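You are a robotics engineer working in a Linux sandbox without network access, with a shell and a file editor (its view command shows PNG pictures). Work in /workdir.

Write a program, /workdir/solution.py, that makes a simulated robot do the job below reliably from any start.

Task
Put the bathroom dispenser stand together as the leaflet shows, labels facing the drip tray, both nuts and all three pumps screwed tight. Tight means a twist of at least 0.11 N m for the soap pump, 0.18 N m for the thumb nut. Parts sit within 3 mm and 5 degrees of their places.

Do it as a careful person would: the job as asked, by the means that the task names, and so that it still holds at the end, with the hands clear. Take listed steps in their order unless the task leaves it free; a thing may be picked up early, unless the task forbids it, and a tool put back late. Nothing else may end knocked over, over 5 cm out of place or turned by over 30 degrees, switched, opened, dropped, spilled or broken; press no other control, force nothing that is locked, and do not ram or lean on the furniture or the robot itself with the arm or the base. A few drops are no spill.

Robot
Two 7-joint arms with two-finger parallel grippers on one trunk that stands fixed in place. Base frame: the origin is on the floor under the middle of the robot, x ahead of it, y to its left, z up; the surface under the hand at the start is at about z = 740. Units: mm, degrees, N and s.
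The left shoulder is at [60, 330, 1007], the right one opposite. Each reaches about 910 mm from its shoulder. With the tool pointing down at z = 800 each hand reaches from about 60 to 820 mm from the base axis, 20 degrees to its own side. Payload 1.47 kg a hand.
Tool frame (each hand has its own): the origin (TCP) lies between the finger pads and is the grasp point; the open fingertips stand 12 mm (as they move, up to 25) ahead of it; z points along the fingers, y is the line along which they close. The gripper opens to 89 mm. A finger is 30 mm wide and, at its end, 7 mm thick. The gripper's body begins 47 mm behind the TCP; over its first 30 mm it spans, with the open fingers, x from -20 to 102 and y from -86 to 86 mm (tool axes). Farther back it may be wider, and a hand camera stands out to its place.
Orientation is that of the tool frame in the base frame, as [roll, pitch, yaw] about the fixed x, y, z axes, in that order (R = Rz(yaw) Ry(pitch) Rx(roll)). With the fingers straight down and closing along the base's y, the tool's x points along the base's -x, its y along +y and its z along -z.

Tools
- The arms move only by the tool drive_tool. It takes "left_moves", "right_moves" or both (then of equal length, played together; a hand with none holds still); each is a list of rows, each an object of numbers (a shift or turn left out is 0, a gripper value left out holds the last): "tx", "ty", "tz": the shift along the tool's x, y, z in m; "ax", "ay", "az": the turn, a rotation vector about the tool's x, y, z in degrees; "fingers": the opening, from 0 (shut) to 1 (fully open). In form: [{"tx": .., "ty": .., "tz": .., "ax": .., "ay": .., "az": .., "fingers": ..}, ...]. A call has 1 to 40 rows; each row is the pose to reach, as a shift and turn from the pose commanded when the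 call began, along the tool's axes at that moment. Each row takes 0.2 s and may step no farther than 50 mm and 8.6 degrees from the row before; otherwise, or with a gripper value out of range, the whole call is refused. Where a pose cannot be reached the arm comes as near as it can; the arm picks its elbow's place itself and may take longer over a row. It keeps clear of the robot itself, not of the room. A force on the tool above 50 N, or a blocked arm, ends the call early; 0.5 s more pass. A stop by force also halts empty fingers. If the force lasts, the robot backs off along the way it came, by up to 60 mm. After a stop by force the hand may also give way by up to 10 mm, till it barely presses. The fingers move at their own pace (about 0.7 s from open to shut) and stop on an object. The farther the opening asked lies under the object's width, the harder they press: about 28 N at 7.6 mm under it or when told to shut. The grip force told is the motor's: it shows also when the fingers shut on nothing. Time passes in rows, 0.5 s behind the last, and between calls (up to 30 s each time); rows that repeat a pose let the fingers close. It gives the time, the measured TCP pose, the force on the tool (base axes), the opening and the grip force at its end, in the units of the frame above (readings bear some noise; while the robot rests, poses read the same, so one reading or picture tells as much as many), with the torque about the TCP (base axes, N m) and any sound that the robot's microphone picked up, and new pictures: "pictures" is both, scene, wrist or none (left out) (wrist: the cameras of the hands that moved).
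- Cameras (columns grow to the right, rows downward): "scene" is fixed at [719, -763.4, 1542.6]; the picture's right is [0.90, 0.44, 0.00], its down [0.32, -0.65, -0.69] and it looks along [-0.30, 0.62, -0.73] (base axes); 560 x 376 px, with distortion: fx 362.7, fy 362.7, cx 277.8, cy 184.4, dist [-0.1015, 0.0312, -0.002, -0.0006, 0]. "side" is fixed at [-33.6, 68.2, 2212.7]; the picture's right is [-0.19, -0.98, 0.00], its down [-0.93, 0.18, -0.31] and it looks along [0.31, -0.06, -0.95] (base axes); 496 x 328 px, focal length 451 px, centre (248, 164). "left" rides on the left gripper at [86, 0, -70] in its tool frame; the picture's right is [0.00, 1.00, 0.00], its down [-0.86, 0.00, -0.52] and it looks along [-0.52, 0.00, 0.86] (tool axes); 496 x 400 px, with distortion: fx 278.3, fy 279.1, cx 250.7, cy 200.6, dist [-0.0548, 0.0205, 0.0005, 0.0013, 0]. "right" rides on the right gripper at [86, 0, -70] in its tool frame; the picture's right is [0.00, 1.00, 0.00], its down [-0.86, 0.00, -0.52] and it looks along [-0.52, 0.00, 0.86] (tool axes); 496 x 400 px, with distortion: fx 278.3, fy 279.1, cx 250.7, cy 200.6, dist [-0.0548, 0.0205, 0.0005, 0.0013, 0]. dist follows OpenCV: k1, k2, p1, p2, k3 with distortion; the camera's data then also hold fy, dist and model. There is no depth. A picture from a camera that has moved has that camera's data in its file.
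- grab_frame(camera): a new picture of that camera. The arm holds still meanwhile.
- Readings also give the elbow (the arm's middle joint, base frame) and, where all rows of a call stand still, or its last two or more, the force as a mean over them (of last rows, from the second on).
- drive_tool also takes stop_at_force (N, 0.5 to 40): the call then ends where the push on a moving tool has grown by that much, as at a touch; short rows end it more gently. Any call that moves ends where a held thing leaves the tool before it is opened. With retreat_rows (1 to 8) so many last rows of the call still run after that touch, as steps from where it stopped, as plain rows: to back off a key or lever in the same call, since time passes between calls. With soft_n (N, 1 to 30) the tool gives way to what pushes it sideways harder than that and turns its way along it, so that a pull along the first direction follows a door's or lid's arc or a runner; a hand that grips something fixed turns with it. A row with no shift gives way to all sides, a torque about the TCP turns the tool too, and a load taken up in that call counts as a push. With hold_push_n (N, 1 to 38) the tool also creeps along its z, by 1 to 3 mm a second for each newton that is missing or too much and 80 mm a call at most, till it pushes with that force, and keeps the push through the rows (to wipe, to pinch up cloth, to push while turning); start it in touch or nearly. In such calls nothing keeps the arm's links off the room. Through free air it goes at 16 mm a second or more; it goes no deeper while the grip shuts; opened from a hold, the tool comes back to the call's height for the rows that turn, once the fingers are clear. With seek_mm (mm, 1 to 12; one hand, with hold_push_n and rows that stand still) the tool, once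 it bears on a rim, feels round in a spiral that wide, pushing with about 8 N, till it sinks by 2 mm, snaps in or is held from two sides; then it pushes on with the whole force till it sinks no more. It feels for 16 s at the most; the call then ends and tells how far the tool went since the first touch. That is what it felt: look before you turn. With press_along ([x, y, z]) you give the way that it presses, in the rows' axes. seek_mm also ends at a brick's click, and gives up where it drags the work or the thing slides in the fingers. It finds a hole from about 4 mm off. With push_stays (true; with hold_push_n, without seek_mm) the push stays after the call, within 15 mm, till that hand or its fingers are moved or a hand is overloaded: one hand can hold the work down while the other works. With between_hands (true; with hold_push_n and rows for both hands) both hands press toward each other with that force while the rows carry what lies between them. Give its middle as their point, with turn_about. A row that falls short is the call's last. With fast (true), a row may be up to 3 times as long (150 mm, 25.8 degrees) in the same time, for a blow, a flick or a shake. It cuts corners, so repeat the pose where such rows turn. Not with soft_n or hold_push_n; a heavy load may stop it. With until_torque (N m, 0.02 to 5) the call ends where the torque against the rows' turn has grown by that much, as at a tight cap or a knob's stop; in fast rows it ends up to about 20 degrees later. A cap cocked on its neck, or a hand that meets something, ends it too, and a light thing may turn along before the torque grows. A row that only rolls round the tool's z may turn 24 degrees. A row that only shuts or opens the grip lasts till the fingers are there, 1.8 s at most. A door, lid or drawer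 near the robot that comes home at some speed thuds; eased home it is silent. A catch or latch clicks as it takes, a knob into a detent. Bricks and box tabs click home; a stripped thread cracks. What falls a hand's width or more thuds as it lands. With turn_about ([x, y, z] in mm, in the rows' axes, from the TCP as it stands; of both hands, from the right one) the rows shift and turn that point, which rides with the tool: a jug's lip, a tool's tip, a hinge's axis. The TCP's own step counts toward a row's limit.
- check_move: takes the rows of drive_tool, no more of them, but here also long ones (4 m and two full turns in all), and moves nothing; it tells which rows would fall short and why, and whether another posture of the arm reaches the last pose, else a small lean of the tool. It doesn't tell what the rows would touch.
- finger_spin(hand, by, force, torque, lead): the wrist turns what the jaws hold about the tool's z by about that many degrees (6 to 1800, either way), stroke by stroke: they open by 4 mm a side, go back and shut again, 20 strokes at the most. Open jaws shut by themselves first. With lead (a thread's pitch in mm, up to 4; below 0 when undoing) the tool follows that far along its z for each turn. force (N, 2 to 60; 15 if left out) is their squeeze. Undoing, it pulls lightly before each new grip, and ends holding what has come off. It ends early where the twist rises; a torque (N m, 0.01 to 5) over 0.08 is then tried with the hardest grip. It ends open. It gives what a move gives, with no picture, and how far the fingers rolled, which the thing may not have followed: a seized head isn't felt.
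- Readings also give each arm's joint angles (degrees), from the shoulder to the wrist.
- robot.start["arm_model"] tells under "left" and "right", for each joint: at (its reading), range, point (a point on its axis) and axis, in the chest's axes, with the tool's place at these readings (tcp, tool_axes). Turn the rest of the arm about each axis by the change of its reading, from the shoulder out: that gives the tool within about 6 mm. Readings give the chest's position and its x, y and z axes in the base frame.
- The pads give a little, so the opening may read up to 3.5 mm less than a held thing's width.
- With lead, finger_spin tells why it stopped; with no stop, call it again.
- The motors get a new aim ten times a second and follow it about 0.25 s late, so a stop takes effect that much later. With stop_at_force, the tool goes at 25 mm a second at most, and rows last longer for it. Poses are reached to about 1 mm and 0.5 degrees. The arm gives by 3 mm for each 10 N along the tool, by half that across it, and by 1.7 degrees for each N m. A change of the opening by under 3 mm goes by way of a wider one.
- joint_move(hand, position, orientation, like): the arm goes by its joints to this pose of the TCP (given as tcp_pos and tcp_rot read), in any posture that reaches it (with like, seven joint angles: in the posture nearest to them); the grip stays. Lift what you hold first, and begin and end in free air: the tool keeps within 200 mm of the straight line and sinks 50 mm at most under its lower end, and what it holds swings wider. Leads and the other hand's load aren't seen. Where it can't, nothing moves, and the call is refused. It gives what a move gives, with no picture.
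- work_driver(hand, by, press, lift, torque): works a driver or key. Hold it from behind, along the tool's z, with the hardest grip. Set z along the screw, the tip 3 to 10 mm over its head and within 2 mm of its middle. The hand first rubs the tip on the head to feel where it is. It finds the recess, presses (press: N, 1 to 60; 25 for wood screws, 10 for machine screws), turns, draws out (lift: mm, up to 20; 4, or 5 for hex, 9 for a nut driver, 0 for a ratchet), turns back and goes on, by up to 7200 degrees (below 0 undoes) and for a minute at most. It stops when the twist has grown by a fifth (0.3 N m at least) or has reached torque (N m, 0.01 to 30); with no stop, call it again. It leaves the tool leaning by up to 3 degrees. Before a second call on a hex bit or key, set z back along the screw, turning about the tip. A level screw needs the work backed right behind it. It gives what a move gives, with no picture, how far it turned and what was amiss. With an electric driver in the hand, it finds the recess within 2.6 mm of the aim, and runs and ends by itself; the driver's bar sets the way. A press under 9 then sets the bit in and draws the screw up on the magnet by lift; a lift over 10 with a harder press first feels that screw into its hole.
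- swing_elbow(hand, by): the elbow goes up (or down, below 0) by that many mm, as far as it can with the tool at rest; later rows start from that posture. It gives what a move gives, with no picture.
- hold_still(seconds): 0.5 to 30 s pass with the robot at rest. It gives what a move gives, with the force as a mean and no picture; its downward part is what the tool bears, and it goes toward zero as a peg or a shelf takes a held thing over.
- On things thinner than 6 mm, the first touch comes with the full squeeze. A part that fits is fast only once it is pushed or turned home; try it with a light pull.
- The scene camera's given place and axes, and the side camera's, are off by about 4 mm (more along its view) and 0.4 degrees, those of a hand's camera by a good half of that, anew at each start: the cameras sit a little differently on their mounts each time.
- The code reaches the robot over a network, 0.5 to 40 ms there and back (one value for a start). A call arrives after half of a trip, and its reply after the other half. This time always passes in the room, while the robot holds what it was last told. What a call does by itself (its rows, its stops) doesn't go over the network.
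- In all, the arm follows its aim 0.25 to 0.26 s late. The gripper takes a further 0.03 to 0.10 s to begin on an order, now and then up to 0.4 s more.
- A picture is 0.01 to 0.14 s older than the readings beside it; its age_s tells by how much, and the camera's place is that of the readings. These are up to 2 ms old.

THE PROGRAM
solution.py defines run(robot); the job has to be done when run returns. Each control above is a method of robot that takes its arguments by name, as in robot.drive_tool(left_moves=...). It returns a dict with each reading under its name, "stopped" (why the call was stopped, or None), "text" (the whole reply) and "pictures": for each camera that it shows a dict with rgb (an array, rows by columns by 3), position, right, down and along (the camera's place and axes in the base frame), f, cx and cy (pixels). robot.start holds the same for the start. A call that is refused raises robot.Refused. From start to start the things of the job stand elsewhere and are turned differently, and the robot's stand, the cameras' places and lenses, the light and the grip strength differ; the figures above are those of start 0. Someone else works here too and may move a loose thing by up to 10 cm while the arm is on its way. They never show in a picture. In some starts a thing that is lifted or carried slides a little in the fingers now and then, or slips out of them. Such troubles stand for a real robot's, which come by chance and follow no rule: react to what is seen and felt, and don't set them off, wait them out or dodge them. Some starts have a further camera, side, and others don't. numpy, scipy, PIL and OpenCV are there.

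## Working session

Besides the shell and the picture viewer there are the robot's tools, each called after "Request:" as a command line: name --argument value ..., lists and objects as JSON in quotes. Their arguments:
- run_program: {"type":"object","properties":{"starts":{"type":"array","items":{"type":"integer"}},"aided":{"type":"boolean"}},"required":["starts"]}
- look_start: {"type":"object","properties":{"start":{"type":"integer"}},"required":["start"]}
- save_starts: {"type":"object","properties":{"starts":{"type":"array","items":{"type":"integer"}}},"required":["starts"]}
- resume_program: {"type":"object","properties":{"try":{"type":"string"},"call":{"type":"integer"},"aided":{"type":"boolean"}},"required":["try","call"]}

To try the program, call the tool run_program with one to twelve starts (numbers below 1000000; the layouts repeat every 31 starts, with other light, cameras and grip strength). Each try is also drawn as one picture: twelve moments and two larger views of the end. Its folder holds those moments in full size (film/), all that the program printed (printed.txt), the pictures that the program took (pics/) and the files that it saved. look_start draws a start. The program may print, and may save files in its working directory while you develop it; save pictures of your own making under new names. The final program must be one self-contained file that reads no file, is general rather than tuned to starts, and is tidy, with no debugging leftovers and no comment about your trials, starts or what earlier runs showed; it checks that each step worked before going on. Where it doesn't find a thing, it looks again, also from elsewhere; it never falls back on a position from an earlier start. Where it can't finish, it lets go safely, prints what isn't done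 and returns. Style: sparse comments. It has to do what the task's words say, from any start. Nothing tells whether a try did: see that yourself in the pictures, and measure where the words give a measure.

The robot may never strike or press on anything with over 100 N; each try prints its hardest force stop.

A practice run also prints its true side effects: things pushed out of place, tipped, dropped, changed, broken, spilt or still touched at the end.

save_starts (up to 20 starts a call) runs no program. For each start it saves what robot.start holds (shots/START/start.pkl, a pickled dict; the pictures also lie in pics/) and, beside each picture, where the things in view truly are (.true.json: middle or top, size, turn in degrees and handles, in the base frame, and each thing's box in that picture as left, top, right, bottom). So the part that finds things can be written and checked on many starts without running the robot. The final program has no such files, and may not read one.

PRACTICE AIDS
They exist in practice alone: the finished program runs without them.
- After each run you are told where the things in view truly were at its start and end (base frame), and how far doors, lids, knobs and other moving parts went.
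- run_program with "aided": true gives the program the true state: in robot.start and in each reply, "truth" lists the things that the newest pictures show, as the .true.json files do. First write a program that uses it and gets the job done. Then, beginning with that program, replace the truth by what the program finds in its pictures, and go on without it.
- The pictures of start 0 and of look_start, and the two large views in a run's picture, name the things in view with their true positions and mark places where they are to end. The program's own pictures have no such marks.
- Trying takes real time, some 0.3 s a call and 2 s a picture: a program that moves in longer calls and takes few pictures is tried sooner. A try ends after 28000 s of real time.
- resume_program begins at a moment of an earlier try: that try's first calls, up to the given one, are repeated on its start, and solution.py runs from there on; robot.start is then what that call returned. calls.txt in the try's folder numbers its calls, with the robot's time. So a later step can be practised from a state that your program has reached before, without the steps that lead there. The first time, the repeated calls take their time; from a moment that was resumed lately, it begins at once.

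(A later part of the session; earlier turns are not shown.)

View /workdir/view/m_scene.png

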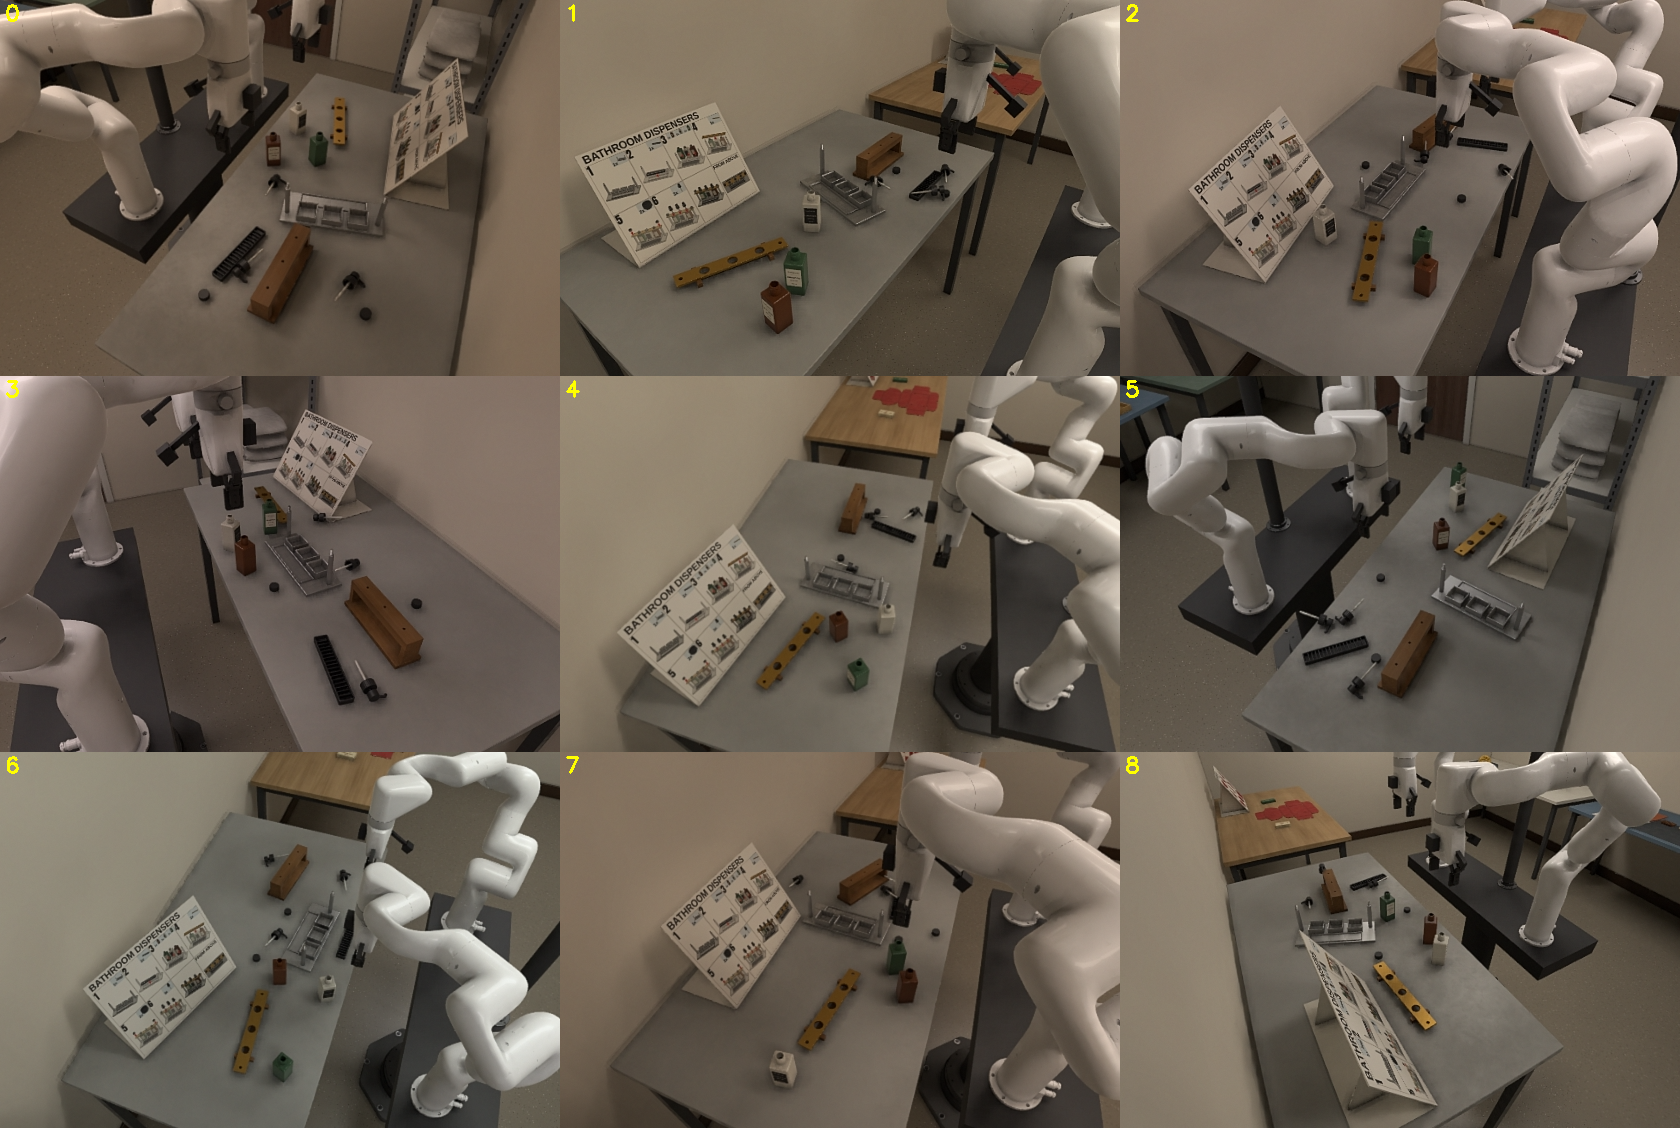

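View /workdir/view/m_side.png

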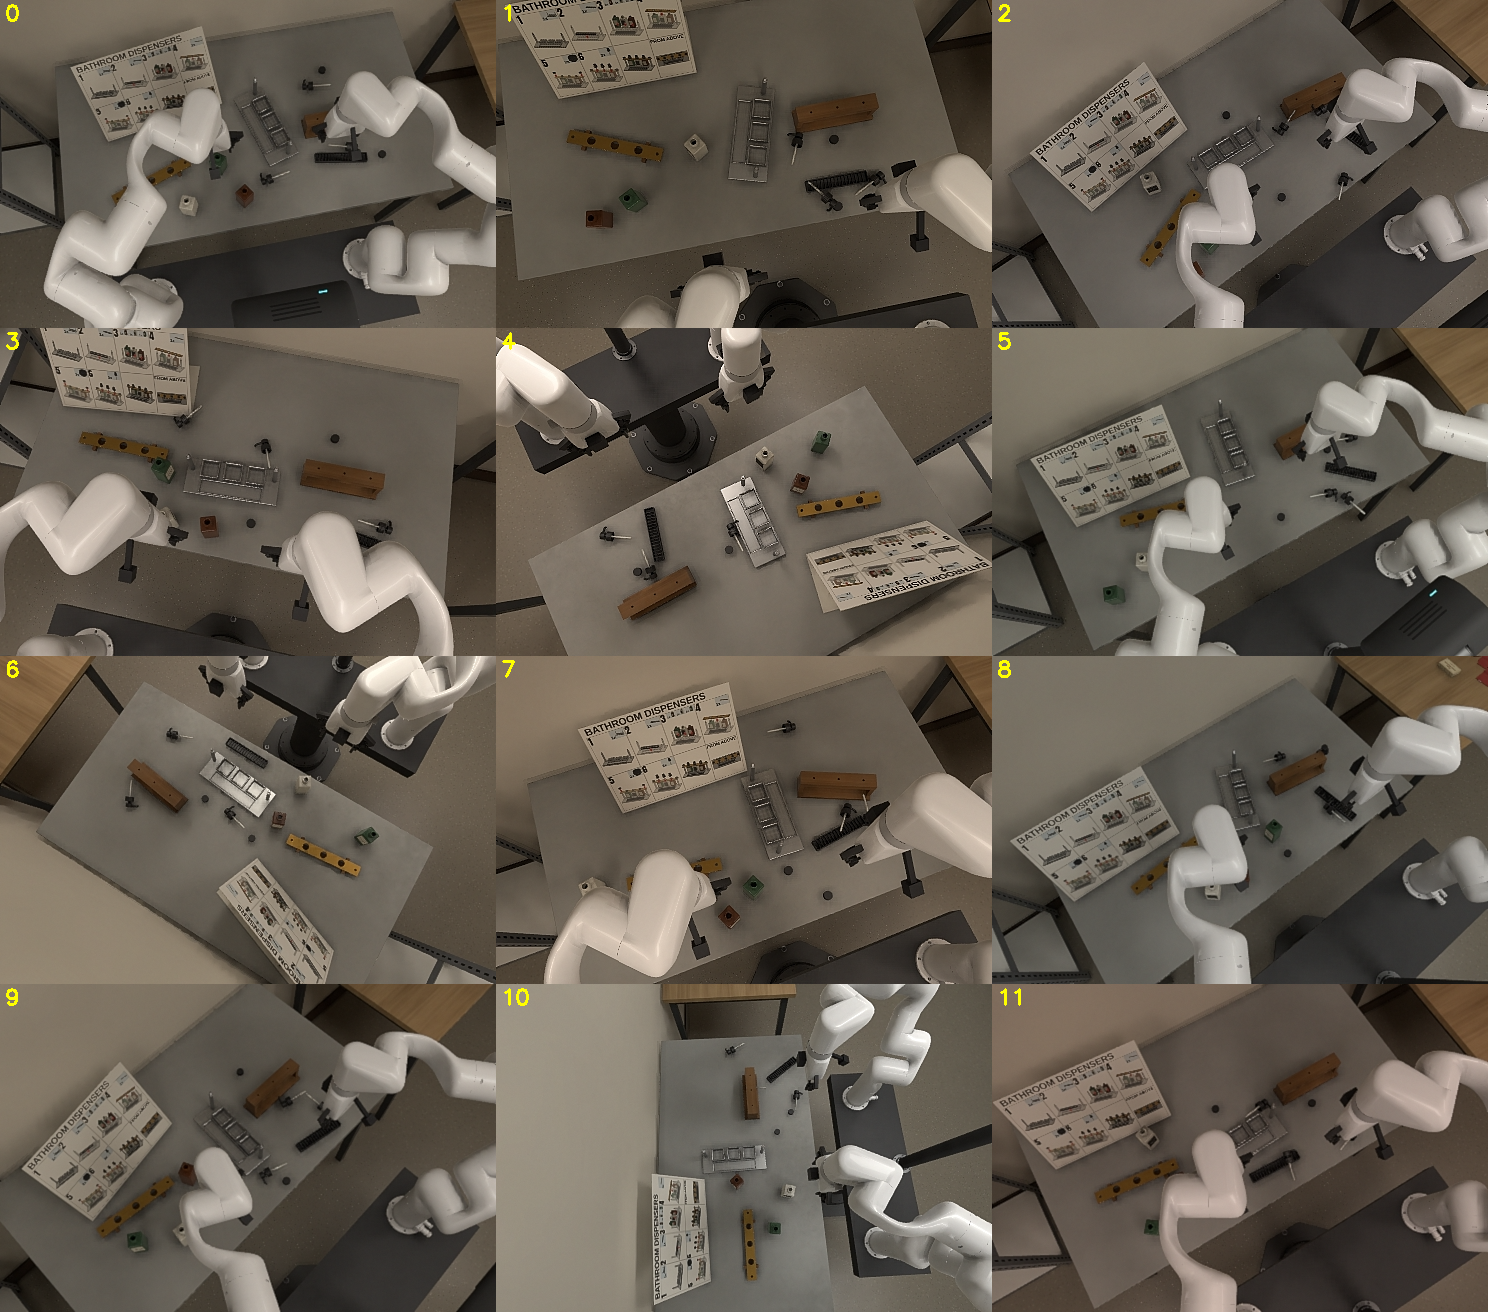

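View /workdir/view/m_left.png

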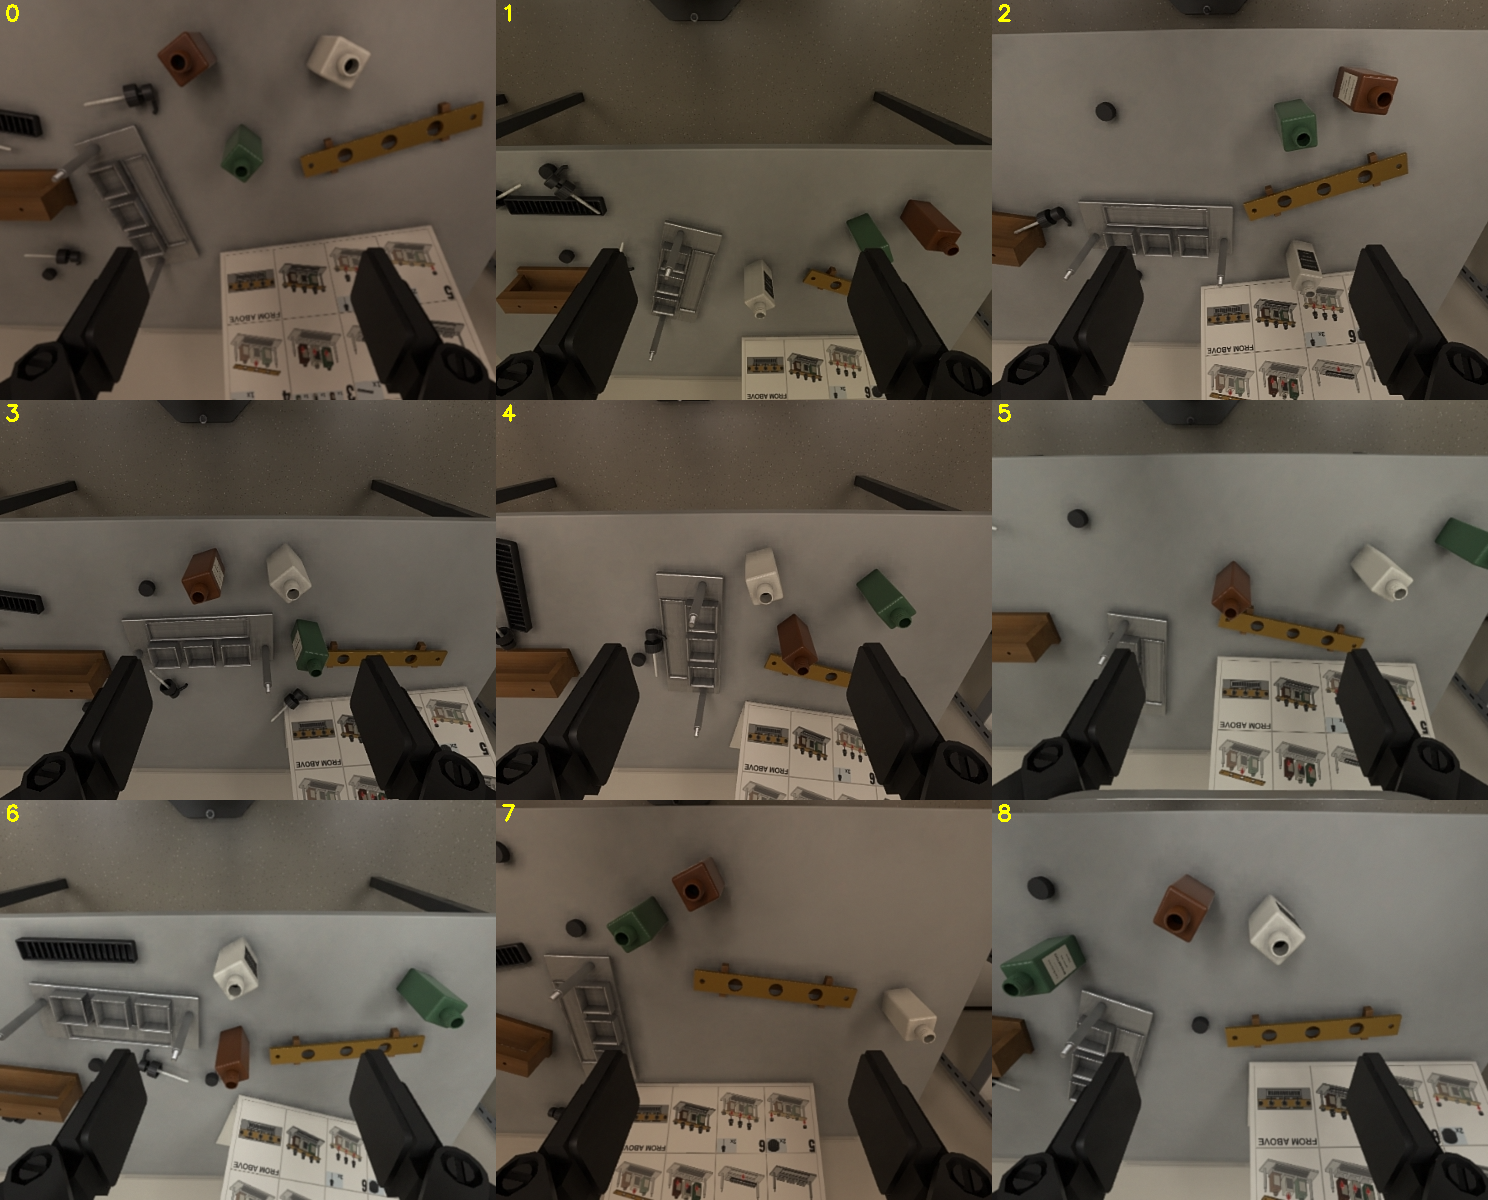

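```bash
cd /workdir; cat > tools/lay.py <<'E'
import pickle,json,numpy as np,cv2,glob
tiles=[]
for s in range(31):
    th={}
    for f in glob.glob(f'shots/{s}/pics/*.true.json'):
        for t in json.load(open(f))['things']:
            th[(t['name'],tuple(t['centre']))]=t
    im=np.full((330,520,3),255,np.uint8)
    P=lambda x,y:(int(260-y*0.38),int(330-(x-150)*0.38))
    for x in range(200,1001,100): cv2.line(im,P(x,-700),P(x,700),(230,230,230),1); cv2.putText(im,str(x),P(x,680),0,0.3,(0,0,0),1)
    for y in range(-600,601,200): cv2.line(im,P(150,y),P(1000,y),(230,230,230) if y else (180,180,180),1)
    for k,t in th.items():
        c=t['centre']; a=np.radians(t['yaw']); sx,sy,sz=t['size']
        col={'dispenser stand':(100,100,100),'shampoo bottle':(0,160,0),'conditioner bottle':(200,200,0),'body wash bottle':(0,50,150),'lock bar':(0,200,220),'drip tray':(0,0,0),'soap pump':(255,0,255),'thumb nut':(255,0,0),'pump holder':(0,100,200),'bar rest':(0,150,150)}[t['name']]
        if t['name']=='soap pump':
            cv2.circle(im,P(c[0],c[1]),10,col,1); cv2.putText(im,f"{t['tilt']}/{int(c[2])}",P(c[0],c[1]),0,0.3,(0,0,255),1); continue
        R=np.array([[np.cos(a),-np.sin(a)],[np.sin(a),np.cos(a)]])
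        pts=[P(*(np.array(c[:2])+R@np.array([i*sx/2,j*sy/2]))) for i,j in((1,1),(1,-1),(-1,-1),(-1,1))]
        cv2.polylines(im,[np.array(pts)],True,col,1)
        cv2.line(im,P(c[0],c[1]),P(*(np.array(c[:2])+R@np.array([0,-sy/2-15]))),col,1)
    cv2.putText(im,str(s),(5,20),0,0.7,(0,0,255),2)
    tiles.append(im)
tiles.append(tiles[0]*0)
for k in range(2):
    T=tiles[16*k:16*k+16]
    cv2.imwrite(f'view/lay{k}.png',np.vstack([np.hstack(T[i:i+4]) for i in range(0,16,4)]))
E
python3 tools/lay.py; grep -E 'stand|holder' view/ov.txt | sort | awk '{print $1,$2,$3,$4,$5,$9}' | column -c 200;  grep pump view/ov.txt | grep soap| awk '{print $5,$10,$11,$12}' | sort | uniq -c
```

```text
      1 748.0] 79 [711.0, 785.0]
      1 751.0] 75 [709.0, 793.0]
     17 752.0] 90 [728.0, 777.0]
      1 754.0] 75 [717.0, 792.0]
      1 754.0] 80 [715.0, 793.0]
      1 754.0] 93 [727.0, 781.0]
      1 755.0] 73 [721.0, 789.0]
      1 758.0] 100 [726.0, 789.0]
      1 758.0] 101 [726.0, 791.0]
     45 758.0] 102 [726.0, 791.0]
      1 758.0] 90 [737.0, 778.0]
      1 759.0] 102 [726.0, 791.0]
      2 759.0] 102 [728.0, 790.0]
      1 759.0] 103 [725.0, 793.0]
      1 760.0] 102 [730.0, 789.0]
      1 761.0] 94 [734.0, 788.0]
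      1 762.0] 100 [734.0, 791.0]
      1 762.0] 93 [730.0, 794.0]
      3 763.0] 102 [733.0, 792.0]
      1 765.0] 102 [731.0, 799.0]
      3 766.0] 102 [730.0, 801.0]
      2 770.0] 102 [730.0, 810.0]
      1 770.0] 102 [738.0, 803.0]
      2 771.0] 102 [733.0, 809.0]
      1 787.0] 15 [731.0, 842.0]
      1 790.0] 180 [740.0, 841.0]bash: column: command not found
```

View /workdir/view/lay0.png

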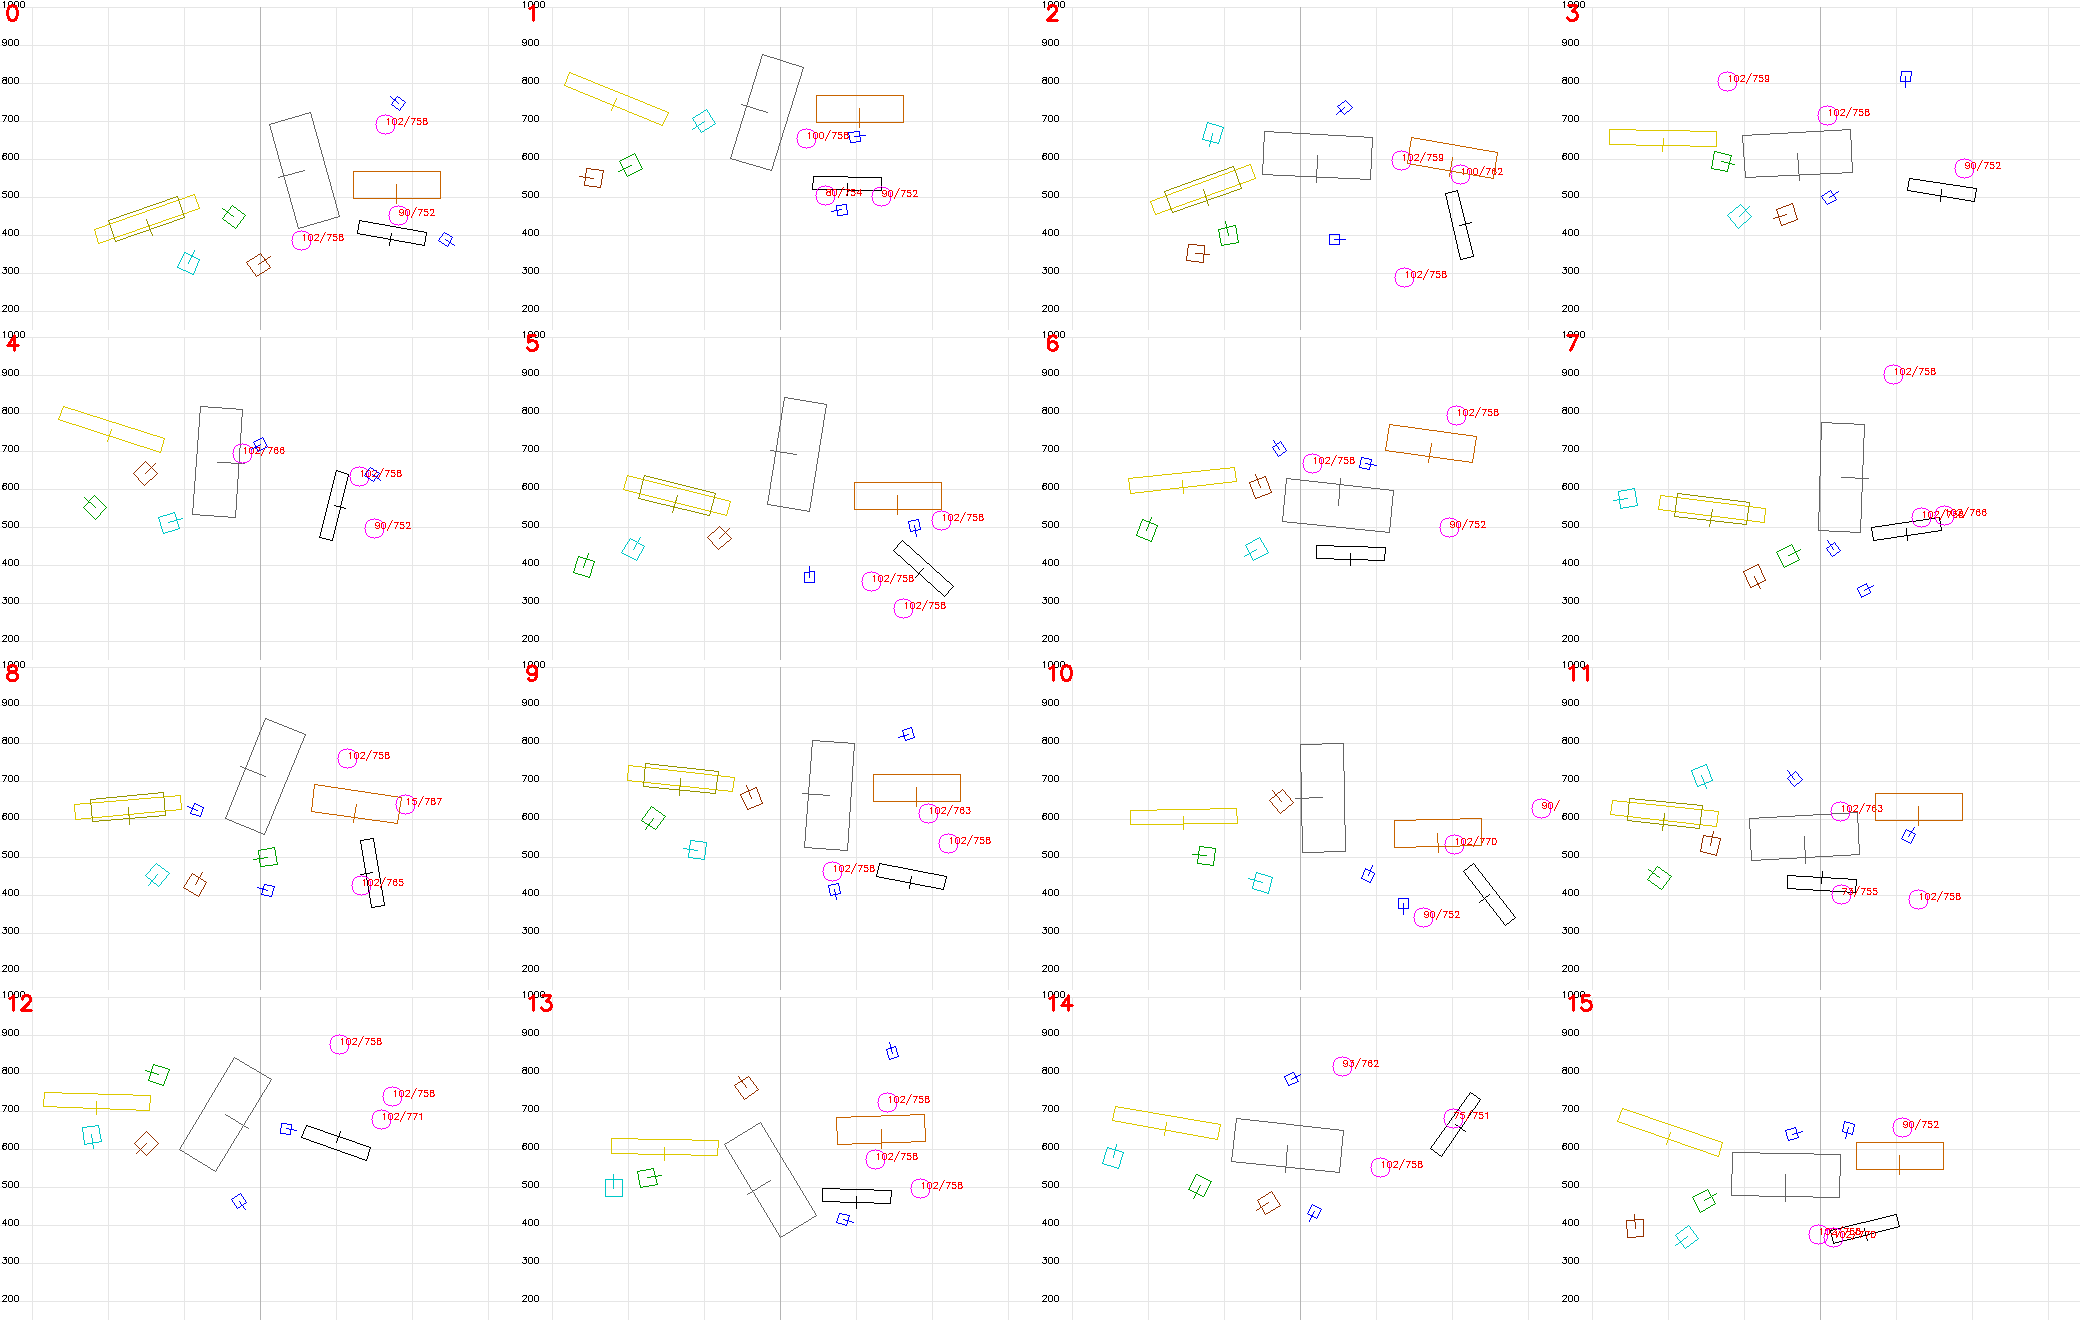

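View /workdir/view/lay1.png

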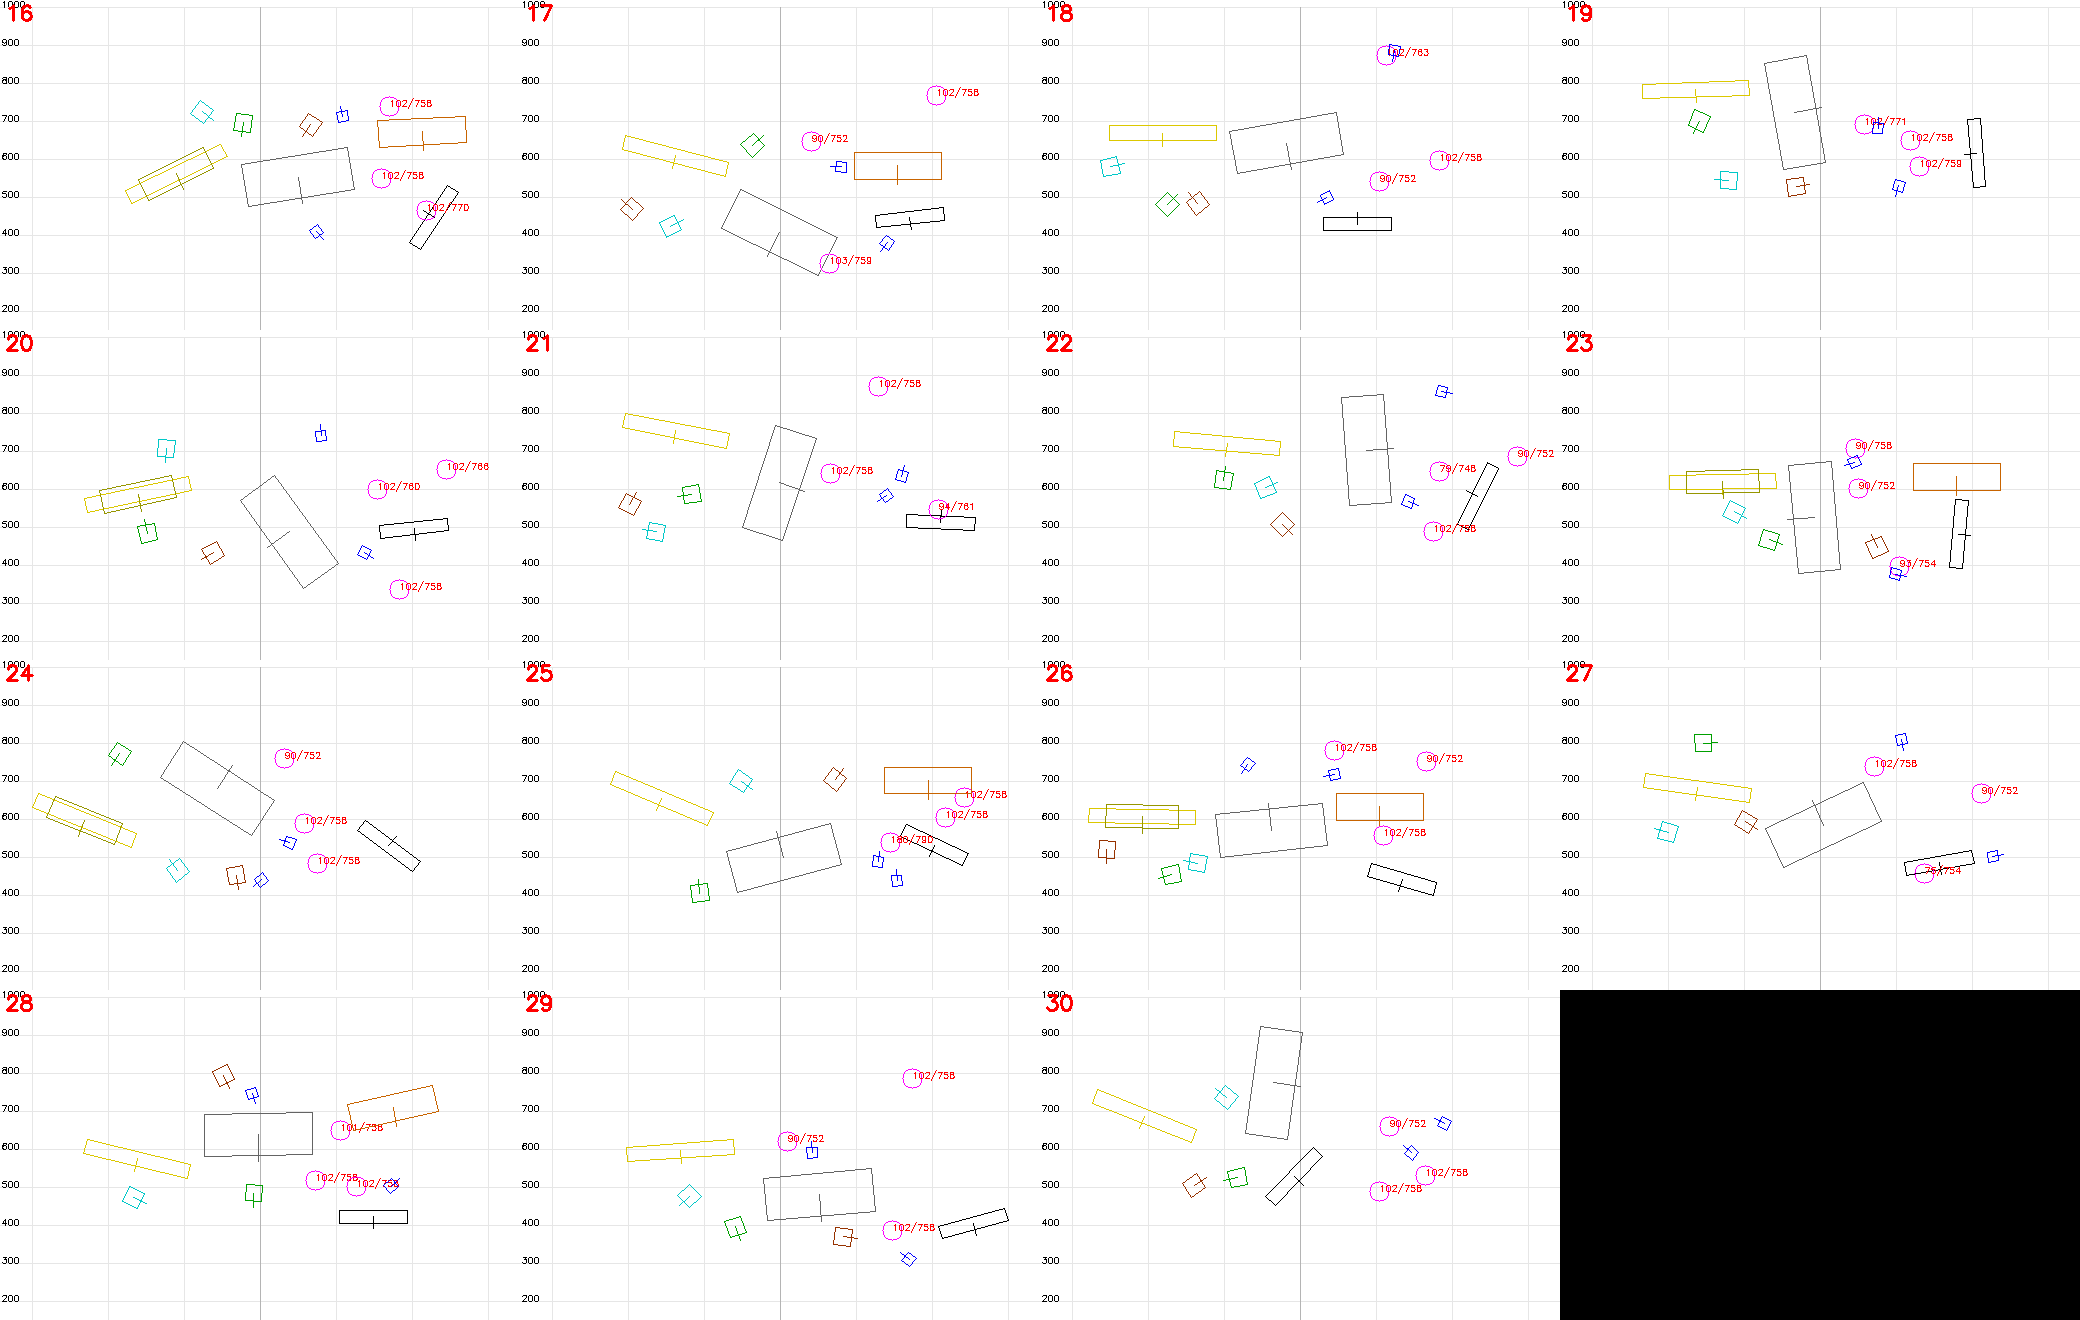

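```bash
cd /workdir; cat > tools/geo.py <<'E'
import numpy as np, cv2
def K(p): return np.array([[p['f'],0,p['cx']],[0,p.get('fy',p['f']),p['cy']],[0,0,1.]])
def D(p): return np.array(p.get('dist',[0]*5),float)
def Rc(p): return np.array([p['right'],p['down'],p['along']],float)
def ray(p,uv):
    n=cv2.undistortPoints(np.array(uv,float).reshape(-1,1,2),K(p),D(p)).reshape(-1,2)
    d=np.c_[n,np.ones(len(n))]@Rc(p); return d/np.linalg.norm(d,axis=1,keepdims=True)
def onz(p,uv,z):
    d=ray(p,uv); o=np.array(p['position'],float); return o+d*((z-o[2])/d[:,2:3])
def proj(p,X):
    X=(np.array(X,float).reshape(-1,3)-p['position'])@Rc(p).T
    return cv2.projectPoints(X,np.zeros(3),np.zeros(3),K(p),D(p))[0].reshape(-1,2)
def tri(obs):
    A=np.zeros((3,3));b=np.zeros(3)
    for p,uv in obs:
        d=ray(p,uv)[0]; M=np.eye(3)-np.outer(d,d); A+=M; b+=M@np.array(p['position'])
    return np.linalg.solve(A,b)
E
cat > /tmp/a.py <<'E'
import sys; sys.path.insert(0,'tools')
from geo import *; import pickle
P=pickle.load(open('shots/0/start.pkl','rb'))['pictures']
print(tri([(P['scene'],(459,59)),(P['side'],(70,68))]))
print(tri([(P['scene'],(468,123)),(P['side'],(205,27))]))
print(tri([(P['scene'],(385,194)),(P['left'],(221,252))]))
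print(onz(P['left'],[(221,252),(432,226)],742))
E
python3 /tmp/a.py
```

```text
[772.80710757 466.37607528 992.16018835]
[ 817.99861267   38.4926056  1033.14405918]
[689.31455398  21.73672778 738.21091686]
[[683.58704184  21.25654875 742.        ]
 [618.50765878 437.9835805  742.        ]]
```

```bash
cd /workdir; mkdir -p src; cat > src/x_base.py <<'E'
import numpy as np, cv2, pickle, time
from scipy.spatial.transform import Rotation as Rot
def unit(v): v=np.asarray(v,float); return v/np.linalg.norm(v)
def Rz(a): return Rot.from_euler('z',a,degrees=True).as_matrix()
def Ry(a): return Rot.from_euler('y',a,degrees=True).as_matrix()
def Rx(a): return Rot.from_euler('x',a,degrees=True).as_matrix()
DOWN=np.diag([-1.,1,-1])
CAMP=np.array([86.,0,-70]); CAMA=unit([-0.517,0,0.856])
class X:
    def __init__(s,robot):
        s.r=robot; s.last=dict(robot.start); s.n=0; s.log=[]
    def pose(s,h):
        return np.array(s.last[h+'_tcp_pos'],float),Rot.from_euler('xyz',s.last[h+'_tcp_rot'],degrees=True).as_matrix()
    def call(s,name,**k):
        o=getattr(s.r,name)(**k); s.last.update(o); return o
    def go(s,h,p=None,R=None,f=None,step=45,**k):
        p0,R0=s.pose(h)
        p=p0 if p is None else np.array(p,float); R=R0 if R is None else R
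        d=R0.T@(p-p0); w=Rot.from_matrix(R0.T@R).as_rotvec(degrees=True)
        n=int(max(np.linalg.norm(d)/step,np.linalg.norm(w)/8,0))+1
        rows=[]
        for i in range(1,n+1):
            t=i/n; r=dict(zip(('tx','ty','tz','ax','ay','az'),map(float,[*(d*t/1000),*(w*t)])))
            if f is not None: r['fingers']=f
            rows.append(r)
        o=s.call('drive_tool',**{h+'_moves':rows},**k)
        p1,R1=s.pose(h)
        print(h,'go',p.round(1),'err',(p1-p).round(1),Rot.from_matrix(R1@R.T).as_rotvec(degrees=True).round(1),o['stopped'],s.last[h+'_joint angles'])
        return o
    def snap(s,c,tag=''):
        o=s.call('grab_frame',camera=c); P=o['pictures'][c]
        pickle.dump((P,{k:v for k,v in s.last.items() if k not in('pictures',)}),open(f'snap_{s.n:03d}_{c}{tag}.pkl','wb')); s.n+=1
        return P
    def look(s,h,target,dist,yaw,elev,tag=''):
        R=Rz(yaw)@Ry(-(90-elev-31.1))@DOWN
        p=np.array(target)-dist*(R@CAMA)-R@CAMP
        s.go(h,p,R); return s.snap(h,tag)
E
cat > src/e1.py <<'E'
def run(robot):
    x=X(robot)
    o=x.go('left',[400,250,1100]); print(o['text']); print(o.keys())
    A=np.array([684,21,742.]);B=np.array([618,438,742.]);U=np.array([155,28,250.])
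    x.look('left',(A+B)/2+U*.5,330,9,35)
    print(x.last['text'])
    for v in (0.66,0.27):
        for u in (0.86,0.62,0.38,0.14):
            x.look('left',A+(B-A)*u+U*v,175,9,35)
    x.go('left',[400,250,1100])
    x.go('left',[400,350,1100],DOWN)
    x.look('left',[442,298,757],260,0,80)
    x.look('left',[442,298,757],260,0,45)
    x.look('left',[448,69,820],200,0,50)
    x.go('left',[400,350,1100],DOWN)
    x.look('right',[570,-117,760],300,0,85)
    x.look('right',[570,-117,800],300,16,50)
    x.look('right',[570,-117,800],280,-60,50)
    x.go('right',[400,-200,1050],DOWN)
    x.look('right',[386,-110,755],170,0,75)
    x.look('right',[386,-110,755],170,0,55)
    x.look('right',[430,-360,755],200,0,80)
    x.look('right',[389,-489,750],150,0,60)
    x.look('right',[532,-360,780],250,0,45)
    x.look('right',[700,-340,755],170,0,70)
E
cat src/x_base.py src/e1.py > solution.py
```

```text
(no output)
```

Request:
run_program --starts '[0]' --aided true

```text
start 0: the program ran to its end; ended at 50 s after 47 calls; force stops 0; side effects: none; picture: runs/004_start0/film.png
truly, at the start (base frame, mm): dispenser stand middle [570.0, -117.0, 803.0], turned -164.0 degrees; shampoo bottle middle [448.0, 69.0, 798.0], turned 142.0 degrees; conditioner bottle middle [325.0, 187.0, 798.0], turned 67.0 degrees; body wash bottle middle [322.0, 4.0, 798.0], turned 33.0 degrees; lock bar middle [442.0, 298.0, 757.0], turned -71.0 degrees; drip tray middle [405.0, -347.0, 748.0], turned -100.0 degrees; soap pump middle [386.0, -110.0, 758.0], turned -139.0 degrees; soap pump middle [451.0, -365.0, 752.0], turned -16.0 degrees; soap pump middle [692.0, -329.0, 758.0], turned -159.0 degrees; thumb nut middle [389.0, -489.0, 749.0], turned -35.0 degrees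; thumb nut middle [746.0, -365.0, 749.0], turned 141.0 degrees; pump holder middle [532.0, -360.0, 779.0], turned -90.0 degrees; bar rest middle [442.0, 298.0, 747.0], turned -71.0 degrees
truly, at the end (base frame, mm): dispenser stand middle [570.0, -117.0, 803.0], turned -164.0 degrees; shampoo bottle middle [448.0, 69.0, 798.0], turned 142.0 degrees; conditioner bottle middle [325.0, 187.0, 798.0], turned 67.0 degrees; body wash bottle middle [322.0, 4.0, 798.0], turned 33.0 degrees; lock bar middle [442.0, 298.0, 757.0], turned -71.0 degrees; drip tray middle [405.0, -347.0, 748.0], turned -100.0 degrees; soap pump middle [386.0, -110.0, 758.0], turned -139.0 degrees; soap pump middle [451.0, -365.0, 752.0], turned -16.0 degrees; soap pump middle [692.0, -329.0, 758.0], turned -159.0 degrees; thumb nut middle [389.0, -489.0, 749.0], turned -35.0 degrees; thumb nut middle [746.0, -365.0, 749.0], turned 141.0 degrees; pump holder middle [532.0, -360.0, 779.0], turned -90.0 degrees; bar rest middle [442.0, 298.0, 747.0], turned -71.0 degrees; leaflet middle [743.0, 241.0, 873.0], turned -80.0 degrees
 [ 0.4  0.7 -0.4] [-0.2 -0.  -0.2] None [22.2, 35.8, 0.1, 72.6, -15.3, 51.8, -141.4]
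left go [633.1 381.5 880.6] err [-1.4 -2.   0.3] [-0.3 -0.1 -0.3] None [-4.1, 13.4, -0.8, 125.0, -3.6, 17.8, -173.0]
left go [649.  281.4 880.6] err [-0.4 -0.8  1.6] [0.2 0.1 0.5] None [8.3, 16.3, -3.0, 119.8, -14.7, 21.6, -152.3]
left go [664.8 181.3 880.6] err [ 2.2  0.6 -0.1] [0.2 0.1 0.1] None [20.0, 22.6, -5.0, 110.1, -17.9, 26.8, -140.7]
left go [680.6  81.2 880.6] err [-0.6  2.3 -1.7] [ 0.1  0.2 -0.1] None [27.4, 30.9, -3.6, 96.7, -20.2, 34.2, -131.6]
left go [ 400.  250. 1100.] err [-1.8 -0.9 -0.7] [-0.3 -0.7 -0.2] None [28.9, -43.7, -5.9, 139.1, -18.6, 64.5, -142.3]
left go [ 400.  350. 1100.] err [2.3 2.4 0.9] [ 0.1  0.3 -0.1] None [31.9, -29.4, -26.0, 119.1, -12.5, 88.1, -170.8]
left go [451.7 298.  916.8] err [-1.1 -1.2 -1.1] [-0.2  0.1  0.4] None [119.9, -13.3, -112.2, 117.2, -8.8, 79.0, -167.0]
left go [358.4 298.  893.5] err [-2.1  0.8 -0.9] [ 0.3 -0.1 -0.3] None [48.4, -53.3, -44.3, 165.4, -49.0, 53.7, -137.8]
left go [415.2  69.  917.3] err [ 0.7 -1.   0.7] [-0.1  0.3  0.4] None [82.5, -8.6, -43.2, 134.0, -15.6, 46.5, -130.2]
left go [ 400.  350. 1100.] err [ 1.7 -0.4 -0.5] [-0.2 -0.2 -0.1] None [64.4, -43.4, -43.6, 118.2, -28.3, 95.1, -153.3]
right go [ 590.1 -117.   958.1] err [ 1.3 -1.3  2.2] [ 0.1 -0.3 -0.3] None [174.8, -67.6, -98.8, 40.3, -51.2, 121.6, -137.6]
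right go [ 476.6 -143.8  973.9] err [-1.3 -0.8 -1.1] [-0.2  0.1  0.3] None [121.0, -63.0, -68.6, 122.6, -63.2, 86.6, -126.9]
right go [527.8 -44.  958.5] err [1.4 1.9 0.1] [ 0.1 -0.  -0.2] None [156.7, -46.1, -97.3, 94.2, -53.5, 86.8, -54.4]
right go [ 400. -200. 1050.] err [-0.5 -1.4  1.1] [ 0.2 -0.4  0.2] None [112.7, -64.8, -52.7, 120.8, -48.3, 104.3, -112.4]
right go [ 405.1 -110.   828.1] err [-1.2  0.5 -2.6] [-0.3  0.6  0.2] None [134.5, -71.7, -89.2, 121.4, -57.8, 86.2, -107.1]
right go [ 379.  -110.   830.2] err [0.  0.  0.3] [ 0.2  0.1 -0.1] None [124.9, -66.8, -82.5, 141.0, -73.4, 76.1, -94.0]
right go [ 450.2 -360.   855.7] err [-0.1  1.6  0.6] [-0.  -0.3 -0. ] None [104.7, -71.6, -84.8, 116.8, -57.2, 101.7, -137.3]
right go [ 398.6 -489.   808.2] err [-1.  -2.7  3. ] [ 0.   0.2 -0.1] None [67.3, -81.7, -82.9, 139.8, -78.7, 89.3, -152.5]
right go [ 455.4 -360.   909.4] err [-0.4  1.3  0. ] [-0.4 -0.1  0. ] None [80.9, -78.0, -68.0, 143.5, -75.8, 83.7, -132.3]
right go [ 712.7 -340.   829.5] err [-0.2  0.3 -2.2] [ 0.3 -0.1 -0.1] None [153.9, -78.1, -100.5, 46.6, -70.3, 100.9, -160.1]
```

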